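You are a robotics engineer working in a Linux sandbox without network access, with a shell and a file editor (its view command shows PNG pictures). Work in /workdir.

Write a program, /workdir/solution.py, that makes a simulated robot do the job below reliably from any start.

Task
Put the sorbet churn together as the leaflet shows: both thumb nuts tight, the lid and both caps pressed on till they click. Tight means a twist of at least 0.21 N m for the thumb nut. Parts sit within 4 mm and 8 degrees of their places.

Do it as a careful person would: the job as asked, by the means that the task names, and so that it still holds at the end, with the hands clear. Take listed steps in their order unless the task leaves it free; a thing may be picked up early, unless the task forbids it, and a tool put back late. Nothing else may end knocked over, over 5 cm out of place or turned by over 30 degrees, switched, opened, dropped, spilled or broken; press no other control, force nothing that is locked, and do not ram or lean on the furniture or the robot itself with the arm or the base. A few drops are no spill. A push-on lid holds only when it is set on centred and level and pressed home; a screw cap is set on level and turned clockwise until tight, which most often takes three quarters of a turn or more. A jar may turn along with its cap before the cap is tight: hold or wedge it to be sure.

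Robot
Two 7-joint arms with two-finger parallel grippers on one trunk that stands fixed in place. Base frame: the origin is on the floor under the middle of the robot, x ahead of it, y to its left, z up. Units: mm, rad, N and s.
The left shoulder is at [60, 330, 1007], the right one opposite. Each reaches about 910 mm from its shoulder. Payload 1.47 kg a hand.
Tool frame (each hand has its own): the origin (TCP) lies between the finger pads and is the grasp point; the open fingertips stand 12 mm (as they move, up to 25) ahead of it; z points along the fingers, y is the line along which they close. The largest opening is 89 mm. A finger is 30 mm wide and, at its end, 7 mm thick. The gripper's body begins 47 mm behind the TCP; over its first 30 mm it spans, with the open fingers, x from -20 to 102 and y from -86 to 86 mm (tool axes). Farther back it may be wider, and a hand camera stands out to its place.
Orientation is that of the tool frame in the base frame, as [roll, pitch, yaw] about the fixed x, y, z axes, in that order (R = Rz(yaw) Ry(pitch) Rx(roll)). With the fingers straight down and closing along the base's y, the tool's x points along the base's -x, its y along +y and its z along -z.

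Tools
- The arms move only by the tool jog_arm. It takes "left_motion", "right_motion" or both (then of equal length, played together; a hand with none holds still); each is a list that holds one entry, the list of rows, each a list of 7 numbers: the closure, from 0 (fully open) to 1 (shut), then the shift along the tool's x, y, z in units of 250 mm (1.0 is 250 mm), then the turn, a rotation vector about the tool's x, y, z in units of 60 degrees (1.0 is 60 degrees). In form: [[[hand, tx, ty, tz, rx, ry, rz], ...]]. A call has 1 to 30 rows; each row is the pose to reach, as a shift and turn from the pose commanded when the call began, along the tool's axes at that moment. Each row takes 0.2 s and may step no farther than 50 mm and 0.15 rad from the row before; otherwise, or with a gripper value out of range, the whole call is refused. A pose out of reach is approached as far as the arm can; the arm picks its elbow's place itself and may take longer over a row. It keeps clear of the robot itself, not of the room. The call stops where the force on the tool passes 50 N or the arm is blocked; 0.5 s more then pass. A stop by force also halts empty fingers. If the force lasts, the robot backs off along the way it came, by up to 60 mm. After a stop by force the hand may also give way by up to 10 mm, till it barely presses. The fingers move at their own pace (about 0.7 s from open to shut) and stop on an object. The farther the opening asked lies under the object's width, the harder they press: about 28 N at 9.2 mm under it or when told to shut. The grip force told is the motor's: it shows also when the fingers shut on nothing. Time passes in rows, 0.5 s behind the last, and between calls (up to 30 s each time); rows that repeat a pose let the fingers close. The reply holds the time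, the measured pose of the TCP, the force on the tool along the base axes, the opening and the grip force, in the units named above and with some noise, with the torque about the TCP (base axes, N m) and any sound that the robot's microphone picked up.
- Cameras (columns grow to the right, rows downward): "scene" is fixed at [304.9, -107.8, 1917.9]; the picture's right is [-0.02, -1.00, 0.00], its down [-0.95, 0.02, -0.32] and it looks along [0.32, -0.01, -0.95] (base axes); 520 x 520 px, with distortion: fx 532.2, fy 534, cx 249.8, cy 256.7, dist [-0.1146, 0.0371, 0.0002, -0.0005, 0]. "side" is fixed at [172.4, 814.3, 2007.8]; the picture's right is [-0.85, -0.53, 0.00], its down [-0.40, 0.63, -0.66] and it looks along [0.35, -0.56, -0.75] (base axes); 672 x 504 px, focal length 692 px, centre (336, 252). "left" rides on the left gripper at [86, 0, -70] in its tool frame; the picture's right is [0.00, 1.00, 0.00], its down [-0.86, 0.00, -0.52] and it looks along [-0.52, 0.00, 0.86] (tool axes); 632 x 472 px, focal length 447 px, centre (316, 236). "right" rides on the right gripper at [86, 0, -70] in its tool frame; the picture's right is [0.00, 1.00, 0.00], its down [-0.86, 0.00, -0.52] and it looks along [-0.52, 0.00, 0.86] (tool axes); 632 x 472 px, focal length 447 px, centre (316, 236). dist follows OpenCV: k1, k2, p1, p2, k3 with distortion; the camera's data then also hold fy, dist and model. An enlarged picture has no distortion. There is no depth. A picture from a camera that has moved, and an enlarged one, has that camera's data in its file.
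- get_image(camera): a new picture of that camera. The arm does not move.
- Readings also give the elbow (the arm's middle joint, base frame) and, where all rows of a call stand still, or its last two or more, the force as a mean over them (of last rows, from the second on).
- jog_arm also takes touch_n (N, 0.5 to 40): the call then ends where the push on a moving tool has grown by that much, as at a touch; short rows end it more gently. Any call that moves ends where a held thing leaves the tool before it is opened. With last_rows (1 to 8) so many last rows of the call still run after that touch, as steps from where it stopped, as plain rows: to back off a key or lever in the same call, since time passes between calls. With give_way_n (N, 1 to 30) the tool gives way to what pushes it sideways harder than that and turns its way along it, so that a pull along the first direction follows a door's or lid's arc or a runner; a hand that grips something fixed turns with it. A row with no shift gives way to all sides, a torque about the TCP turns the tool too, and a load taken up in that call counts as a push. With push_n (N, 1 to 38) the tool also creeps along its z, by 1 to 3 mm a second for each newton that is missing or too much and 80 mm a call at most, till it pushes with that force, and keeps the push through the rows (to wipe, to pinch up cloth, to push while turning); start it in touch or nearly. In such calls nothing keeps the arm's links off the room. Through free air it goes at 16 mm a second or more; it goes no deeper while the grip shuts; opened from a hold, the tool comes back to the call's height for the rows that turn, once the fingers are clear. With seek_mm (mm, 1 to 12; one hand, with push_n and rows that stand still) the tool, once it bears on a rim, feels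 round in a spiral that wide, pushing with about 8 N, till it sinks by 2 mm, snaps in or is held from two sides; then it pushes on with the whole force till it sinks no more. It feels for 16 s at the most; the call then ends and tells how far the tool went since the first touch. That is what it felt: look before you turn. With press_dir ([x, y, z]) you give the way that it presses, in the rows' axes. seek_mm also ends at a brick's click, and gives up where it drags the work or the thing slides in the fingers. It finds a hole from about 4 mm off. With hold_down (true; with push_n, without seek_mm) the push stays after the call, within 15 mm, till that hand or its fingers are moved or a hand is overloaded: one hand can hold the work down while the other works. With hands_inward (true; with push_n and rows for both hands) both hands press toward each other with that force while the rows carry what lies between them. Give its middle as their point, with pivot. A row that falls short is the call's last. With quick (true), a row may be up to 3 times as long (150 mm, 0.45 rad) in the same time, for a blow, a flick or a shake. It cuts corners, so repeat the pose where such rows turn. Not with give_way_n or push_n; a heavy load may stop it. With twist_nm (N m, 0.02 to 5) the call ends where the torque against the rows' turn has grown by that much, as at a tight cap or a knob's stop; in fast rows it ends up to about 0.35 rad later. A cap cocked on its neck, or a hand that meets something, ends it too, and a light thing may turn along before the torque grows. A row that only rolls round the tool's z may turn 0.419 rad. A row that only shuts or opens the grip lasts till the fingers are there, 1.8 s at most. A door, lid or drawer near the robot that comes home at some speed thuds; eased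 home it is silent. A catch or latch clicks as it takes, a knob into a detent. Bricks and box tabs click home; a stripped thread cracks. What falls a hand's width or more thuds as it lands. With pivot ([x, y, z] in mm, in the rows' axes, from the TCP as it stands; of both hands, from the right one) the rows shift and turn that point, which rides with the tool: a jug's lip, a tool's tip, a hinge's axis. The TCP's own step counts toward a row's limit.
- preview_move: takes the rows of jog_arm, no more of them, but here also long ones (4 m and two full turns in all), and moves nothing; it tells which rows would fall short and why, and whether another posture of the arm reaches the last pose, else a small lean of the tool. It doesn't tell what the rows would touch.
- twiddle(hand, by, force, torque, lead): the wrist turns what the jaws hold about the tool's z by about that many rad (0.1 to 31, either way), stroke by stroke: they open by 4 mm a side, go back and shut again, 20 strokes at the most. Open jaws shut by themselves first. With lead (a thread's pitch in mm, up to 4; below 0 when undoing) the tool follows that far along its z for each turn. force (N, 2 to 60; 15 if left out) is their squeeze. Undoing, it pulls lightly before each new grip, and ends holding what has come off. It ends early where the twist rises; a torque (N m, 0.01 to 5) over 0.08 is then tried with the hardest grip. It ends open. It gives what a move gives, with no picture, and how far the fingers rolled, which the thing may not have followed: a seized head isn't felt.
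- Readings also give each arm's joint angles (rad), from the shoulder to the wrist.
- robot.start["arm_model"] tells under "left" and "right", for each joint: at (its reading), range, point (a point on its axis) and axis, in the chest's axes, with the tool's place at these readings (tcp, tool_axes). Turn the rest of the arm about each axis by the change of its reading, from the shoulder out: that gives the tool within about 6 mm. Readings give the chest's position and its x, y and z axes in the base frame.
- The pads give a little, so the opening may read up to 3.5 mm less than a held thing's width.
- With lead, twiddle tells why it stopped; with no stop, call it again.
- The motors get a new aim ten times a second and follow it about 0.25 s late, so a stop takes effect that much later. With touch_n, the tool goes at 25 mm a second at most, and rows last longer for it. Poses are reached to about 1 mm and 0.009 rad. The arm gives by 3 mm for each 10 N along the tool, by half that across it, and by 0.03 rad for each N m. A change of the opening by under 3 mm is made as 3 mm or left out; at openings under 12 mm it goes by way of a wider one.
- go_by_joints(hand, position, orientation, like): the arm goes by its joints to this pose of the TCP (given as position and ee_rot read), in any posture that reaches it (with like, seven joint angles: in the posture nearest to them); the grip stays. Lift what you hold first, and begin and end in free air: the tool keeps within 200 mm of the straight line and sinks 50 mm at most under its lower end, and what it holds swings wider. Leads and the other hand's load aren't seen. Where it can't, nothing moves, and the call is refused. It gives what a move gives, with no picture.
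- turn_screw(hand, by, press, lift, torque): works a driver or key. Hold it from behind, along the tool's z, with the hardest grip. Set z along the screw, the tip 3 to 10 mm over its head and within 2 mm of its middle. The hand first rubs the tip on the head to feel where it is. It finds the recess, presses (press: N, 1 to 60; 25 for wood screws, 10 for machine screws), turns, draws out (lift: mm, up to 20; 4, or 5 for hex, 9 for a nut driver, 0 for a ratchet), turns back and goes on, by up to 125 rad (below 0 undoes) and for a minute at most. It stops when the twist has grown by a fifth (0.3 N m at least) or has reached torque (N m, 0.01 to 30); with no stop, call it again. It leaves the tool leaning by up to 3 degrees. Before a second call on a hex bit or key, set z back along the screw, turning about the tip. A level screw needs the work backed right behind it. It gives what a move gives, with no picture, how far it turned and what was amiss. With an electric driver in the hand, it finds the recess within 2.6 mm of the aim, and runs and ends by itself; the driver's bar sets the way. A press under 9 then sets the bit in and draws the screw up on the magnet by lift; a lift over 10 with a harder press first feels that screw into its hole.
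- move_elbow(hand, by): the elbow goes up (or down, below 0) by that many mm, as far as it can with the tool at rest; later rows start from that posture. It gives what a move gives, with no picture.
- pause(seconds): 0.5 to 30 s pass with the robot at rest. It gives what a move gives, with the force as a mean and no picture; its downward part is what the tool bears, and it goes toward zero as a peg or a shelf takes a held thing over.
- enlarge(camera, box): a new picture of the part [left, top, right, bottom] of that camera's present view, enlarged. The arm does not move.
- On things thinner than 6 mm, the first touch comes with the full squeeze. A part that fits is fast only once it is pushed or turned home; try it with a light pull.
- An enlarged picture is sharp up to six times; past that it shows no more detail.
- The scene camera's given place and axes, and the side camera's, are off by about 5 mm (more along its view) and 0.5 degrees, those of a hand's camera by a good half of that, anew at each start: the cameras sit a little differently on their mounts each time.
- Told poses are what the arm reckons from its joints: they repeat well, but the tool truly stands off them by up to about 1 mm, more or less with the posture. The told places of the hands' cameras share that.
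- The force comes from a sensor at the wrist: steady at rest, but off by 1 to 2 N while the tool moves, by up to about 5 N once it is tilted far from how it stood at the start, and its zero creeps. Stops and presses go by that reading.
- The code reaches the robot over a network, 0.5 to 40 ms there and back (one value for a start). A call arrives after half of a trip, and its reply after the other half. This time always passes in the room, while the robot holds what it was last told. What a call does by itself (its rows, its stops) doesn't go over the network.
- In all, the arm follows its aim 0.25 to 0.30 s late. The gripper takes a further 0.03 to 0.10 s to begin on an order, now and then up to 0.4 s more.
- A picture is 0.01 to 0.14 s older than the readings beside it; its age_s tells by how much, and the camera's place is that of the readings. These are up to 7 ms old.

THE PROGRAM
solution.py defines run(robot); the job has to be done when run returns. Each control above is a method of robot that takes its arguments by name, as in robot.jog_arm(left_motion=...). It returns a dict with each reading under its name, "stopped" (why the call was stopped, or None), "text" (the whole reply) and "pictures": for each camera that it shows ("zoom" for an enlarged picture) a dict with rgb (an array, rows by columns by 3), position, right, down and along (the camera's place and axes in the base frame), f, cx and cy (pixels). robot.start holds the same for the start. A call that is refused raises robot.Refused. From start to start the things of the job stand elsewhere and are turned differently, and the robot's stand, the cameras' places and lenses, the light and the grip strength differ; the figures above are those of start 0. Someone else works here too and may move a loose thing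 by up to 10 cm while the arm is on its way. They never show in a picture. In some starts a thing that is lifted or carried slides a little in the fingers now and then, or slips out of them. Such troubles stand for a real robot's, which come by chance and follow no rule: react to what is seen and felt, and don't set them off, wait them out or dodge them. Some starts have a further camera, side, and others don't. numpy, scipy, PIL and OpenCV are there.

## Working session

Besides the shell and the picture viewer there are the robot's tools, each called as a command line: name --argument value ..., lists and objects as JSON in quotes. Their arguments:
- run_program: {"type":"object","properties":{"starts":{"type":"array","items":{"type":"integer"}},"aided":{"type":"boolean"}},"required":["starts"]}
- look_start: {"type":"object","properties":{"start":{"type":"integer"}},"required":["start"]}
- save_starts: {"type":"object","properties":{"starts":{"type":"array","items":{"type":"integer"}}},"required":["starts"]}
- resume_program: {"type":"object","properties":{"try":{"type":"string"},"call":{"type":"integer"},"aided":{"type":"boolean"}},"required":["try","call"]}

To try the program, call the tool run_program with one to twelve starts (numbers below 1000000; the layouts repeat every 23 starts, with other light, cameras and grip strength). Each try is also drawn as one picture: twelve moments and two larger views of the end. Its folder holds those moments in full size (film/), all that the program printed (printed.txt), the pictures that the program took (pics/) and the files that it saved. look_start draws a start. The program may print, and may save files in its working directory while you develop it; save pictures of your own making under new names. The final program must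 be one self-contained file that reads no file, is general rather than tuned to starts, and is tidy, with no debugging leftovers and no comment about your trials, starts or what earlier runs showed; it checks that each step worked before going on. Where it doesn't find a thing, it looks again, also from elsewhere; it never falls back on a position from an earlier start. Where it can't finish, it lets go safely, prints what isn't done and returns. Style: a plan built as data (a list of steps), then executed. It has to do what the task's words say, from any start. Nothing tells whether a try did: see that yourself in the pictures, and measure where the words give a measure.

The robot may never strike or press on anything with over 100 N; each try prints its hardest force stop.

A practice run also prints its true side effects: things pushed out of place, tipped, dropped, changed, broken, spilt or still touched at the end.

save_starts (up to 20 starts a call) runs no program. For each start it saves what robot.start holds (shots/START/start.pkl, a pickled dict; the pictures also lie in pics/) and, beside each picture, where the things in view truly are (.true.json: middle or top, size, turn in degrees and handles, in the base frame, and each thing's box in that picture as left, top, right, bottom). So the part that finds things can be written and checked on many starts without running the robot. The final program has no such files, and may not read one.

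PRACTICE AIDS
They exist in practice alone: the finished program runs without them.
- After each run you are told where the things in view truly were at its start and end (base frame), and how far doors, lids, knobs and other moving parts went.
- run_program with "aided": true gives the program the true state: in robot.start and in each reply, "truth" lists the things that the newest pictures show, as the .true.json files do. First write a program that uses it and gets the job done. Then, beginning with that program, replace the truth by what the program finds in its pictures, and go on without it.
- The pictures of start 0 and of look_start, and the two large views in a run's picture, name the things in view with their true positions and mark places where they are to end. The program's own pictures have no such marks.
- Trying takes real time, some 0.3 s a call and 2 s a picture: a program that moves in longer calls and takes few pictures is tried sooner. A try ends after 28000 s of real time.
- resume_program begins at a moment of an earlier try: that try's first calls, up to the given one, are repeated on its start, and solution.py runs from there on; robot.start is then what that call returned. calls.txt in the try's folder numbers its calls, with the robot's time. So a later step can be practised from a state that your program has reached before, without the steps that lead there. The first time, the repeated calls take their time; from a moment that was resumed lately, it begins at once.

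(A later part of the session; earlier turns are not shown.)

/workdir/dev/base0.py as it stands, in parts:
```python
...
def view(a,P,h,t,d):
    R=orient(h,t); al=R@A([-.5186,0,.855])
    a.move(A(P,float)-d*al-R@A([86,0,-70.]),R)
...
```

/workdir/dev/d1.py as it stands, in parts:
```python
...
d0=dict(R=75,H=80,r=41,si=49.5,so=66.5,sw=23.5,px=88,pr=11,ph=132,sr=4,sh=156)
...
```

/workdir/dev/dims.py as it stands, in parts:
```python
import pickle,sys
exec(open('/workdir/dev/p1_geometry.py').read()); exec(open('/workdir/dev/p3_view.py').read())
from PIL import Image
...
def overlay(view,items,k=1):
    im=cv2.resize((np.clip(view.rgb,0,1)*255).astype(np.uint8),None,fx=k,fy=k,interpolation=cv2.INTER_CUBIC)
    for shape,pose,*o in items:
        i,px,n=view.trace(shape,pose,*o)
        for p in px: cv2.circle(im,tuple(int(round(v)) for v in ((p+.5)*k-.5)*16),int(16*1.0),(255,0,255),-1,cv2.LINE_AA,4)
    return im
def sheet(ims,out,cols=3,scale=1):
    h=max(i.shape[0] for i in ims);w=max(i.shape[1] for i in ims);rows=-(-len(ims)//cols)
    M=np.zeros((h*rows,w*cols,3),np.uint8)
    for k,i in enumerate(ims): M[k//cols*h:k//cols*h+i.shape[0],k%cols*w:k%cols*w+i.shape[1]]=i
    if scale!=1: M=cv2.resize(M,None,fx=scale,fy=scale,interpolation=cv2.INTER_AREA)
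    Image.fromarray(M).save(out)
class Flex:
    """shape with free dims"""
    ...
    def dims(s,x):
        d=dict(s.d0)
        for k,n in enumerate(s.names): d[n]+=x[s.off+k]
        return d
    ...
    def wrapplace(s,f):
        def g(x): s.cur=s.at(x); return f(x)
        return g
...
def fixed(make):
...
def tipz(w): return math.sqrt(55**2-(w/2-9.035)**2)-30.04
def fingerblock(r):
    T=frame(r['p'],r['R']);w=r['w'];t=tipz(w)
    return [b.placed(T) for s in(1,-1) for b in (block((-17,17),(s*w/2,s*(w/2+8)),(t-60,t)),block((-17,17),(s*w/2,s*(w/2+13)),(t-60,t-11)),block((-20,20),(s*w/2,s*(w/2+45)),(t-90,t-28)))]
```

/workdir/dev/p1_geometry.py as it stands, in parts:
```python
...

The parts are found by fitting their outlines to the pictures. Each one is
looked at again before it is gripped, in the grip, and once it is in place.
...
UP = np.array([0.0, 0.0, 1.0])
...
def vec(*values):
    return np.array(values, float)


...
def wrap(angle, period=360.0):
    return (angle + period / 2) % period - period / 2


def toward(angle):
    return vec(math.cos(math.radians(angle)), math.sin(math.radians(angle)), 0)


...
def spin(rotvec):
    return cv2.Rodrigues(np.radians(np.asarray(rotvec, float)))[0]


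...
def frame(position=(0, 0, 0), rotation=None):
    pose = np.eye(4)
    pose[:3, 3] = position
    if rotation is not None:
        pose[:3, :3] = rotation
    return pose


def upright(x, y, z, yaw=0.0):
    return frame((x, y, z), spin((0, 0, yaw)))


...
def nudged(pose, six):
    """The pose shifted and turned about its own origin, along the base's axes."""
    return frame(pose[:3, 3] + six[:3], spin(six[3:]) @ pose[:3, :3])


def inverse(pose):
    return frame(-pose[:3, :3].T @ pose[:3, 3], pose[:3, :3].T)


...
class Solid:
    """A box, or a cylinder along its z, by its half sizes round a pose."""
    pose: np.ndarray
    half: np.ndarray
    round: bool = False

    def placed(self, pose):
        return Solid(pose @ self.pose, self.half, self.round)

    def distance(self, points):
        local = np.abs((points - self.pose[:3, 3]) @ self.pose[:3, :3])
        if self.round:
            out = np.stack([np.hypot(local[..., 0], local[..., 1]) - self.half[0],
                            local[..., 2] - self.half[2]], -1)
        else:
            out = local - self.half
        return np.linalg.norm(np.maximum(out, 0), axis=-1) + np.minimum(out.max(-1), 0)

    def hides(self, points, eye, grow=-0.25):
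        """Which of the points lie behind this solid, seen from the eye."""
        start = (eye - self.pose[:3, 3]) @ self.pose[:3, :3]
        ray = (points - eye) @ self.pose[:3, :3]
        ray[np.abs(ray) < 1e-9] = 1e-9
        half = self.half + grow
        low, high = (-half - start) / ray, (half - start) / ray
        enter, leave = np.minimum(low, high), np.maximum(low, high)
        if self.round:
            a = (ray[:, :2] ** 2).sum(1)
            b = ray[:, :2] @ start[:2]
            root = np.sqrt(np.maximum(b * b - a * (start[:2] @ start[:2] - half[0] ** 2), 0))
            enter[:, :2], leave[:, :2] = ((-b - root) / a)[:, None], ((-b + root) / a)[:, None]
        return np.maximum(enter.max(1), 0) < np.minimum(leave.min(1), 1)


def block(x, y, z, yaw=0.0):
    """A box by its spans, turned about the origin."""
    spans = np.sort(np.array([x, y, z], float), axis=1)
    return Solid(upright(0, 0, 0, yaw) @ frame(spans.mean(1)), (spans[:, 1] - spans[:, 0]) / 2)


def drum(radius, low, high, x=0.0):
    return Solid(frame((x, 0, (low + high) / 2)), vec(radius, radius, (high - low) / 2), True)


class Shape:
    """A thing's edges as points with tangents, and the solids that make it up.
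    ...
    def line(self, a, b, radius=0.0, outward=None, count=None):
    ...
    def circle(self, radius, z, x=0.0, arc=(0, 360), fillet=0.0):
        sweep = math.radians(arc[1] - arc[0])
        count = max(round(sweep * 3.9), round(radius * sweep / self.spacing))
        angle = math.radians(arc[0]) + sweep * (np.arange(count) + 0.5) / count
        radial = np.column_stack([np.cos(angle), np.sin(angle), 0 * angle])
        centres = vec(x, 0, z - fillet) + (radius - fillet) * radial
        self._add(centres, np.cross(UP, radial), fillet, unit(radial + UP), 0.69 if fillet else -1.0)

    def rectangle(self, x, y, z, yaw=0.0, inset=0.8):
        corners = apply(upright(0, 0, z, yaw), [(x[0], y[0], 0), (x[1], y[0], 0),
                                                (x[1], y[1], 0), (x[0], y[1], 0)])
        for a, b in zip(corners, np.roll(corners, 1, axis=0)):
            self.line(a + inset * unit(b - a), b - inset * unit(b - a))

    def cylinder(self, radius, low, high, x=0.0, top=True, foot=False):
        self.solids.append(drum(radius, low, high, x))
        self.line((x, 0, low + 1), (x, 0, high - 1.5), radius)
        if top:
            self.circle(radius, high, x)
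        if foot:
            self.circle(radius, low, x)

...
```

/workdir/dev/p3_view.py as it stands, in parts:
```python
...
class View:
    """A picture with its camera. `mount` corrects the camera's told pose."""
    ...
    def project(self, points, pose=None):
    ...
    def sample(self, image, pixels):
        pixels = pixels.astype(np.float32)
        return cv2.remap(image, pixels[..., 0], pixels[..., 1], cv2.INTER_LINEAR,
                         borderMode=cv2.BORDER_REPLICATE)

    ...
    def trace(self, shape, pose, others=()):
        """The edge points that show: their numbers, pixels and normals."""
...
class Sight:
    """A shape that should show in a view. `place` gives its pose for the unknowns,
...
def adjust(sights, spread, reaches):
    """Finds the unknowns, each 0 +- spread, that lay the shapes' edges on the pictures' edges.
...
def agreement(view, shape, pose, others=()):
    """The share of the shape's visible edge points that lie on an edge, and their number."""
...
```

View /tmp/a.png

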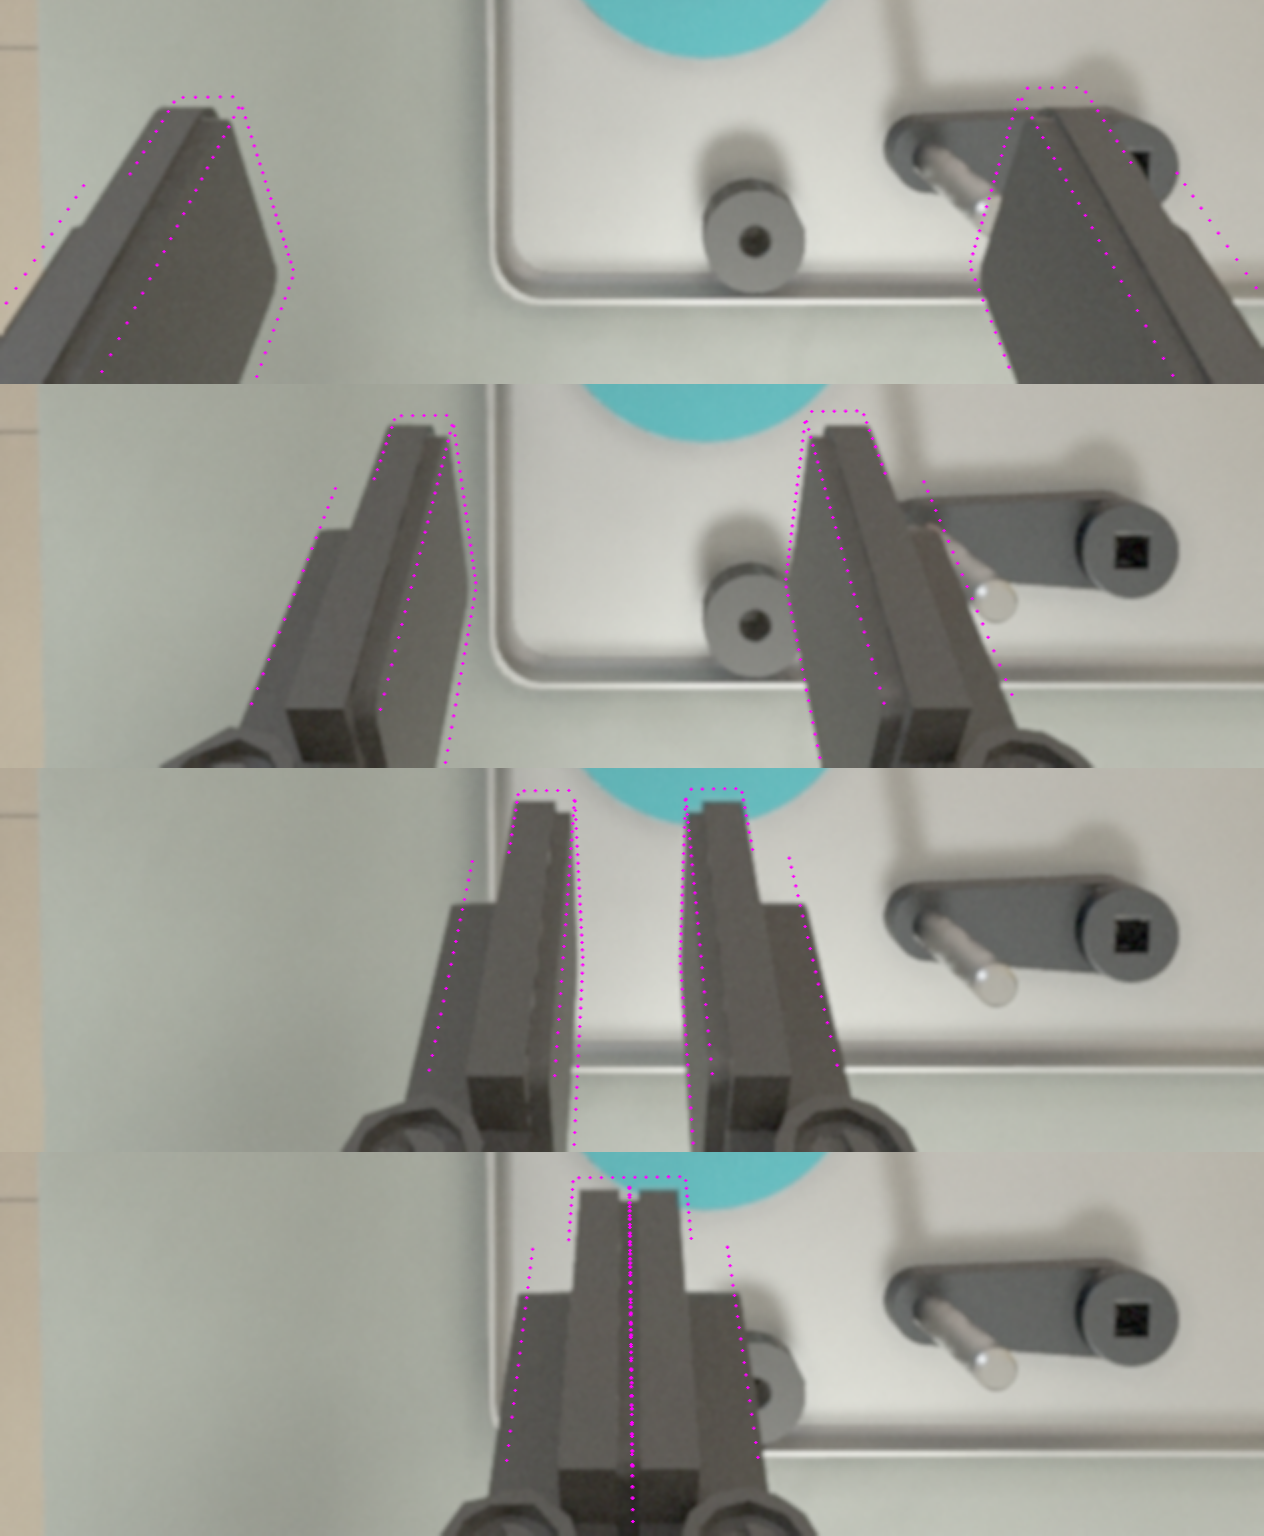

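```bash
cd /workdir/dev; cat > d5.py <<'E'
__name__='x'
exec(open('/workdir/dev/d1.py').read())
M=pickle.load(open('M.pkl','rb'))
N=frame((86,0,-70),Rotation.from_matrix(np.array([[0,-.8551,-.5185],[1,0,0],[0,-.5185,.8551]])).as_matrix())
def fing(w):
  def mk(fx,dz,oy,rx,ry,rz,dy,pz,px):
    s=Shape(1.);t=tipz(w)+.1
    for k in(1,-1):
        y=w/2+dy
        s.line((fx,k*(y+2.6),t+dz),(fx,k*(y+oy-.6),t+dz),count=8)
        s.line((fx,k*(y+oy),t-1),(fx,k*(y+oy),t-12))
        if w<70:
            s.line((rx,k*(y+ry),t-rz-1),(rx,k*(y+ry),t-rz-16))
        if w>10:
            s.line((13,k*y,t+pz),(-12,k*y,t+pz)); s.line((-px,k*y,t-5),(-px,k*y,t-20))
    return s
  return mk
f0=dict(fx=16,dz=0,oy=6,rx=11,ry=11,rz=15,dy=0,pz=-1.5,px=15)
for mode in ('toldcam','tool'):
 for freef in (0,1):
  P0=upright(679,-69,740,9); d0.update(H=84,si=47.4,so=63.3,sw=23,ph=131)
  tn=[k for k in d0 if k not in(('R','px','sh') if freef else ())]
  fn=[k for k in f0 if k not in('fx','dz')]
  F=Flex(fixed(tub),d0,tn,17);S=[];FF=[]
  for r in R:
    if r['tag'] not in('churn tub','fingers'): continue
    o=4 if r['hand']=='left' else 10
    v=View(r['pic'],None,fingerblock(r) if r['tag']!='fingers' else [])
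    Tt=v.told@inverse(N)
    if mode=='tool': Tt[:3,3]=r['p']; v.told=Tt@N
    def cam(x,v=v,o=o):
        v.focal=vec(1,1)*447.4*(1+x[16]/100); return v.told@frame(x[o:o+3],spin(x[o+3:o+6]))
    if r['tag']=='fingers':
        G=Flex(fixed(fing(r['w'])),f0,fn,17+len(tn)); FF.append(G)
        S.append(Sight(v,G,G.wrapplace(lambda x,Tt=Tt:Tt),[],cam,3.))
    else: S.append(Sight(v,F,F.wrapplace(lambda x:nudged(P0,vec(x[0],x[1],x[2],0,0,x[3]))),[],cam))
  x=adjust(S,[2,2,1,2]+[3,3,3,.5,.5,.5]*2+[1 if freef else 1e-3]+[2]*len(tn)+[1]*len(fn),[6,5,4,3,2,2,1.5,1,1,.7,.7])
  print(mode,x[:17],{k:float(np.round(v,2)) for k,v in F.dims(x).items()},{k:float(np.round(v,2)) for k,v in G.dims(x).items()})
  E=[];ag=[]
  for s in S:
    P=s.place(x); s.view.pose=s.camera(x)
    if s.shape is F: E.append(adjust([Sight(s.view,F,lambda y:nudged(P,vec(y[0],y[1],y[2],0,0,y[3])))],[3]*4,[2,1,1]))
    else: ag.append(agreement(s.view,s.shape,P)[0])
  print('  rms',np.sqrt((np.array(E)**2).mean(0)),np.array(ag))
ims=[overlay(s.view,[(s.shape,s.place(x))],2)[560:] for s in S if s.shape is not F]
sheet(ims[:6:2]+ims[6:7],'/tmp/a.png',1,.8)
E
time python3 d5.py
```

```text
toldcam [-0.32  0.38 -0.41  0.24 -0.17 -5.22  9.51 -0.62  0.27 -0.06 -1.05 -3.07  8.49 -0.3   0.04  0.09 -0.  ] {'R': 73.86, 'H': 84.95, 'r': 40.59, 'si': 46.77, 'so': 62.32, 'sw': 22.67, 'px': 87.48, 'pr': 10.7, 'ph': 130.42, 'sr': 4.22, 'sh': 153.97} {'fx': 16.0, 'dz': 0.0, 'oy': 6.72, 'rx': 8.11, 'ry': 13.7, 'rz': 15.0, 'dy': 0.1, 'pz': 1.27, 'px': 14.56}
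  rms [0.36 0.28 0.2  0.14] [0.95 1.   1.   0.99 1.   0.41 0.99 0.97 1.   0.88 0.9  0.33]
toldcam [-0.32  0.35 -1.21  0.23 -0.18 -5.24 11.85 -0.63  0.28 -0.06 -0.98 -3.11 10.78 -0.32  0.    0.08 -2.48] {'R': 75.0, 'H': 86.13, 'r': 41.15, 'si': 47.45, 'so': 63.24, 'sw': 22.95, 'px': 88.0, 'pr': 10.71, 'ph': 132.41, 'sr': 4.33, 'sh': 156.0} {'fx': 16.0, 'dz': 0.0, 'oy': 6.74, 'rx': 8.0, 'ry': 13.72, 'rz': 15.0, 'dy': 0.13, 'pz': 1.0, 'px': 14.43}
  rms [0.39 0.26 0.3  0.09] [0.95 1.   1.   0.99 1.   0.4  0.99 0.97 1.   0.88 0.89 0.32]
tool [-0.23  0.63 -0.1   0.27 -0.01 -5.36  9.55 -0.71  0.17 -0.1  -0.92 -3.01  8.51 -0.27 -0.01  0.12  0.  ] {'R': 73.73, 'H': 85.41, 'r': 40.47, 'si': 46.69, 'so': 62.25, 'sw': 22.62, 'px': 87.21, 'pr': 10.65, 'ph': 130.63, 'sr': 4.29, 'sh': 154.56} {'fx': 16.0, 'dz': 0.0, 'oy': 6.72, 'rx': 8.06, 'ry': 13.72, 'rz': 15.0, 'dy': 0.1, 'pz': 1.26, 'px': 14.58}
  rms [0.18 0.22 0.49 0.11] [0.95 1.   1.   0.99 1.   0.4  0.99 0.97 1.   0.89 0.9  0.31]
tool [-0.21  0.68 -0.29  0.29  0.01 -5.37 11.92 -0.69  0.16 -0.1  -0.89 -3.05 10.86 -0.27 -0.03  0.12 -2.6 ] {'R': 75.0, 'H': 85.81, 'r': 41.14, 'si': 47.45, 'so': 63.25, 'sw': 23.01, 'px': 88.0, 'pr': 10.9, 'ph': 132.21, 'sr': 4.25, 'sh': 156.0} {'fx': 16.0, 'dz': 0.0, 'oy': 6.75, 'rx': 8.02, 'ry': 13.72, 'rz': 15.0, 'dy': 0.13, 'pz': 0.94, 'px': 14.41}
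  rms [0.19 0.24 0.61 0.1 ] [0.95 1.   1.   0.99 1.   0.39 0.99 0.96 1.   0.89 0.9  0.34]
real	0m36.428s
user	0m40.917s
sys	0m0.833s
```

View /tmp/a.png

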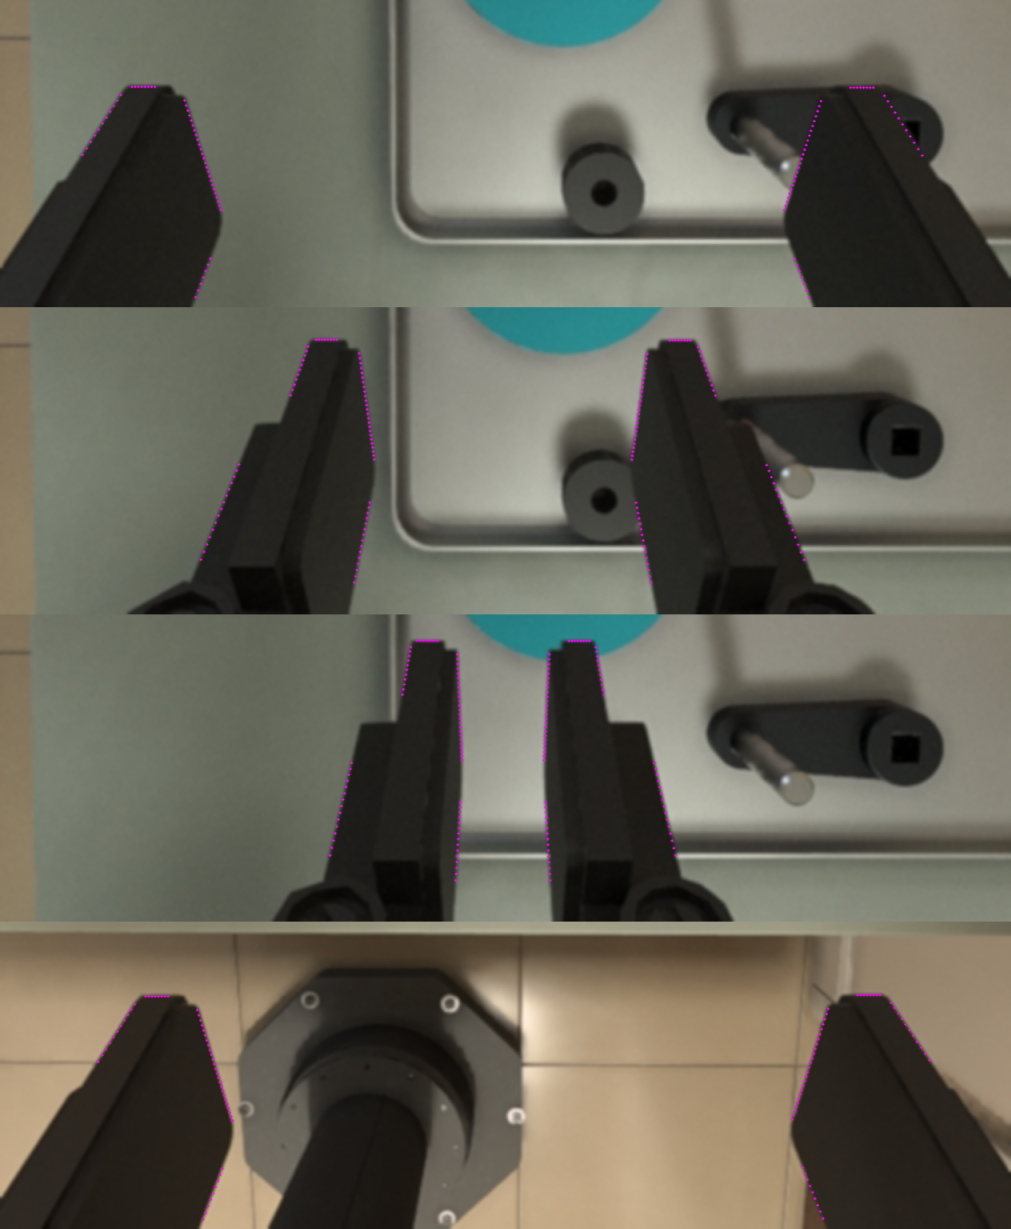

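```bash
cd /workdir/dev
cat > p2_parts.py <<'E'

# ------------------------------------------------------------------- parts
# Every part's origin is the middle of its foot; the crank's is under its hub.

POST = 88.0          # from the tub's axis to a post's
SLOT = 55.3          # from the tub's axis to the middle of a slot
CRANK_THROW = 52.0
TRAY_FLOOR = 4.0
TABLE = 740.0


def tub_shape():
    shape = Shape(3.0)
    shape.cylinder(75, 0, 84)
    shape.solids[0].bore = 41.1
    shape.circle(41.1, 84)
    for yaw in (45, 135, 225, 315):
        shape.rectangle((SLOT - 7.9, SLOT + 7.9), (-23, 23), 84, yaw)
    for x in (POST, -POST):
        shape.cylinder(10.9, 5, 131.5, x)
        shape.cylinder(4, 131.5, 156, x, top=False)
        shape.circle(3.1, 156, x)
    return shape


def canister_shape():
    shape = Shape(2.5)
    shape.cylinder(40, 0, 100)
    shape.circle(37, 100)
    return shape


def pack_shape():
    shape = Shape(2.5)
    fillet = 3.6
    a, b, top = 22 - fillet, 7 - fillet, 92 - fillet
    shape.solids.append(block((-21, 21), (-6, 6), (1, 91)))
    for i in (1, -1):
        for z, up in ((top, 1), (fillet, -1)):
            shape.line((-a, i * b, z), (a, i * b, z), fillet, (0, i, up))
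            shape.line((i * a, -b, z), (i * a, b, z), fillet, (i, 0, up), count=6)
        for j in (1, -1):
            shape.line((i * a, j * b, fillet), (i * a, j * b, top), fillet, (i, j, 0))
    return shape


def paddle_shape():
    shape = Shape(2.0)
    shape.circle(35.5, 3)
    shape.circle(29.2, 3)
    shape.solids += [Solid(frame((0, 0, 1.5)), vec(35.5, 35.5, 1.5), True, 29.2),
                     block((-35, 35), (-2, 2), (71, 78)), block((-35, 35), (-2, 2), (36, 43)),
                     block((-4.5, 4.5), (-4.5, 4.5), (128.5, 143))]
    shape.cylinder(6.25, 0, 128.5)
    shape.rectangle((-34.8, 34.8), (-2, 2), 78)
    shape.rectangle((-4.5, 4.5), (-4.5, 4.5), 143)
    for i in (1, -1):
        shape.solids.append(block((i * 28, i * 34.8), (-2, 2), (0, 78)))
        for j in (1, -1):
            shape.line((i * 34.8, j * 2, 3), (i * 34.8, j * 2, 78))
            shape.line((i * 4.5, j * 4.5, 129), (i * 4.5, j * 4.5, 143))
    shape.cylinder(3, 143, 153, top=False)
    shape.circle(2.1, 153)
    return shape


def lid_shape():
    shape = Shape(2.0)
    shape.cylinder(43, 6.5, 9.5)
    shape.cylinder(14, 9.5, 22)
    shape.circle(7, 22)
    shape.solids.append(drum(36.5, 0, 6.5))
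    return shape


def bar_shape():
    shape = Shape(3.0)
    shape.solids += [block((-POST, POST), (-15, 15), (0, 12)), drum(15, 0, 12, POST), drum(15, 0, 12, -POST)]
    for side in (1, -1):
        for z in (0, 12):
            shape.line((-POST, 15 * side, z), (POST, 15 * side, z))
            shape.circle(15, z, POST * side, (-90 * side, 180 - 90 * side))
        shape.circle(4.7, 12, POST * side)
    shape.circle(7, 12)
    return shape


def nut_shape():
    shape = Shape(1.5)
    shape.cylinder(13.8, 3, 15, foot=True)
    shape.circle(4.35, 15)
    shape.solids.append(drum(9, 0, 3))
    return shape


def crank_shape():
    shape = Shape(1.5)
    shape.cylinder(13, 0, 15)
    shape.circle(13, 0, arc=(90, 270))
    shape.rectangle((-4.9, 4.9), (-4.9, 4.9), 15)
    shape.solids += [block((0, 26), (-11.5, 11.5), (0, 9.5)), block((26, CRANK_THROW), (-10, 10), (0, 9.5)),
                     drum(10, 0, 9.5, CRANK_THROW)]
    for z in (0, 9.5):
        shape.circle(10, z, CRANK_THROW, (-90, 90))
        for side in (1, -1):
            shape.line((9, 12.45 * side, z), (CRANK_THROW, 10 * side, z))
    shape.cylinder(4.9, 9.5, 56, CRANK_THROW, top=False)
    shape.circle(3.9, 56, CRANK_THROW)
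    return shape


def grip_shape():
    shape = Shape(1.5)
    shape.cylinder(11, 0, 36, foot=True)
    shape.circle(5.35, 36)
    return shape


def cap_shape(radius):
    shape = Shape(1.2)
    shape.solids += [drum(radius, 0, 11.5), drum(radius - 3, 11.5, 14.7)]
    shape.line((0, 0, 1), (0, 0, 11), radius)
    shape.circle(radius, 15, fillet=3.8)
    shape.circle(radius, 0)
    return shape


def tray_shape():
    shape = Shape(7.0)
    shape.rectangle((-149, 149), (-119, 119), 11, inset=14)
    for side in (1, -1):
        shape.solids += [block((side * 143, side * 150), (-120, 120), (0, 11)),
                         block((-150, 150), (side * 113, side * 120), (0, 11))]
    return shape


@dataclass
class Grip:
    """Where the jaws take a part: round the upright line through `at`, closing along one
    of `lines` (yaws in the part; any if None), the fingertips at one of the heights `tips`."""
    width: float
    top: float
    tips: tuple
    at: tuple = (0, 0)
    lines: tuple = None
    rolls: tuple = (0,)
    cost: float = 0.0


@dataclass
class Kind:
    name: str
    shape: Shape
    colour: str          # a key of View.shows, to be seen at the spots
    spots: list
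    period: float        # the turn after which it looks the same; 0 if it is round
    grips: list = ()
    count: int = 1
    step: float = 3.0    # of the grid on which it is sought

    @property
    def top(self):
        return max(solid.pose[2, 3] + solid.half[2] for solid in self.shape.solids)


def ring_of(radius, z, count=6):
    return [toward(360 * i / count) * radius + z * UP for i in range(count)]


TUB = Kind("tub", tub_shape(), "yellow", ring_of(69, 84, 8), 180, step=5.0,
           grips=[Grip(35, 84, (56,), tuple(58 * toward(yaw)[:2]), (yaw,))
                  for yaw in range(0, 360, 15) if abs(wrap(yaw, 180)) > 40])
CANISTER = Kind("canister", canister_shape(), "grey", ring_of(25, 100), 0, [Grip(80, 100, (80,))], step=4.0)
PACK = Kind("freezer pack", pack_shape(), "blue", [(x, 0, 92) for x in (-15, 0, 15)], 180,
            [Grip(44, 92, (76, 80), lines=(0,))], count=4)
PADDLE = Kind("paddle", paddle_shape(), "pale", ring_of(32.3, 3) + [(0, 0, 153)], 180, [Grip(12.5, 128, (106,))])
LID = Kind("lid", lid_shape(), "teal", ring_of(32, 9.5), 0, [Grip(28, 22, (11,))], step=4.0)
BAR = Kind("cross bar", bar_shape(), "red", [(x, 0, 12) for x in (-70, -45, -20, 20, 45, 70)], 180,
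           [Grip(30, 12, (1.5,), (x, 0), (90,), (0, 3.5, -3.5, 7, -7), abs(x) / 6) for x in (0, 30, -30, 55, -55)])
NUT = Kind("thumb nut", nut_shape(), "black", ring_of(9.5, 15), 0, [Grip(27.5, 15, (2.5, 5, 8.5))], count=2)
CRANK = Kind("crank", crank_shape(), "black", ring_of(9.5, 15) + [(x, 0, 9.5) for x in (22, 30, 38)], 360,
             [Grip(26, 15, (1.5, 5, 8.5), lines=(90,)), Grip(75, 9.5, (1.5,), (24.5, 0), (0,), cost=40),
              Grip(10, 55, (22,), (CRANK_THROW, 0), cost=60)])
HUB_CAP = Kind("red hub cap", cap_shape(13), "red", ring_of(7, 15), 0, [Grip(26, 12, (1.5, 4))])
HANDLE = Kind("wooden grip", grip_shape(), "brown", ring_of(8.2, 36), 0, [Grip(22, 36, (16,))])
GRIP_CAP = Kind("green grip cap", cap_shape(10.5), "green", ring_of(5.5, 15), 0, [Grip(21, 12, (1.5, 4))])
TRAY = Kind("tray", tray_shape(), "any", [(0, 0, TRAY_FLOOR)], 180, count=2, step=7.0)
PARTS = (TUB, LID, BAR, PACK, CANISTER, PADDLE, CRANK, NUT, HUB_CAP, HANDLE, GRIP_CAP)

E
python3 - <<'E'
s=open('p1_geometry.py').read()
s=s.replace('''    round: bool = False

    def placed(self, pose):
        return Solid(pose @ self.pose, self.half, self.round)
''','''    round: bool = False
    bore: float = 0.0

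    def placed(self, pose):
        return Solid(pose @ self.pose, self.half, self.round, self.bore)
''')
s=s.replace('''            out = np.stack([np.hypot(local[..., 0], local[..., 1]) - self.half[0],
                            local[..., 2] - self.half[2]], -1)
''','''            radius = np.hypot(local[..., 0], local[..., 1])
            wall = np.maximum(radius - self.half[0], self.bore - radius if self.bore else -np.inf)
            out = np.stack([wall, local[..., 2] - self.half[2]], -1)
''')
s=s.replace('''        return np.maximum(enter.max(1), 0) < np.minimum(leave.min(1), 1)
''','''        enter, leave = np.maximum(enter.max(1), 0), np.minimum(leave.min(1), 1)
        hidden = enter < leave
        if self.bore:
            ends = [np.linalg.norm(start[:2] + t[:, None] * ray[:, :2], axis=1) for t in (enter, leave)]
            hidden &= np.maximum(*ends) > self.bore - grow
        return hidden
''')
open('p1_geometry.py','w').write(s)
E
cat > load.py <<'E'
import pickle,sys,json,time,glob
for f in sorted(glob.glob('/workdir/dev/p[0-9]_*.py')): exec(compile(open(f).read(),f,'exec'))
from PIL import Image
np.set_printoptions(precision=2,suppress=True,linewidth=170)
def overlay(view,items,k=1):
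    im=cv2.resize((np.clip(view.rgb,0,1)*255).astype(np.uint8),None,fx=k,fy=k,interpolation=cv2.INTER_CUBIC)
    for shape,pose,*o in items:
        i,px,n=view.trace(shape,pose,*o)
        for p in px: cv2.circle(im,tuple(int(round(v)) for v in ((p+.5)*k-.5)*16),int(16*.8),(255,0,255),-1,cv2.LINE_AA,4)
    return im
def sheet(ims,out,cols=3,scale=1):
    h=max(i.shape[0] for i in ims);w=max(i.shape[1] for i in ims);rows=-(-len(ims)//cols)
    M=np.zeros((h*rows,w*cols,3),np.uint8)
    for k,i in enumerate(ims): M[k//cols*h:k//cols*h+i.shape[0],k%cols*w:k%cols*w+i.shape[1]]=i
    if scale!=1: M=cv2.resize(M,None,fx=scale,fy=scale,interpolation=cv2.INTER_AREA)
    Image.fromarray(M).save(out)
def start(s): return pickle.load(open(f'/workdir/shots/{s}/start.pkl','rb'))
def true(s,cam='scene'): return json.load(open(f'/workdir/shots/{s}/pics/000_{cam}.true.json'))['things']
E
cat > o1.py <<'E'
exec(open('/workdir/dev/load.py').read())
ims=[]
xs=np.arange(1300,400,-3.);ys=np.arange(650,-850,-3.)
G=np.stack(np.broadcast_arrays(xs[:,None],ys[None],740.),-1)
for s in range(20):
    v=View(start(s)['pictures']['scene']);im=(v.sample(v.rgb,v.project(G))*255).astype(np.uint8).copy()
    for x in (520,900): im[int((1300-x)/3),::4]=(255,0,0)
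    for y in (-600,-330,0,330): im[::4,int((650-y)/3)]=(255,0,0)
    cv2.putText(im,str(s),(5,290),0,.7,(255,255,255),2);ims.append(im)
sheet(ims,'/tmp/a.png',4)
E
python3 o1.py
```

```text
(no output)
```

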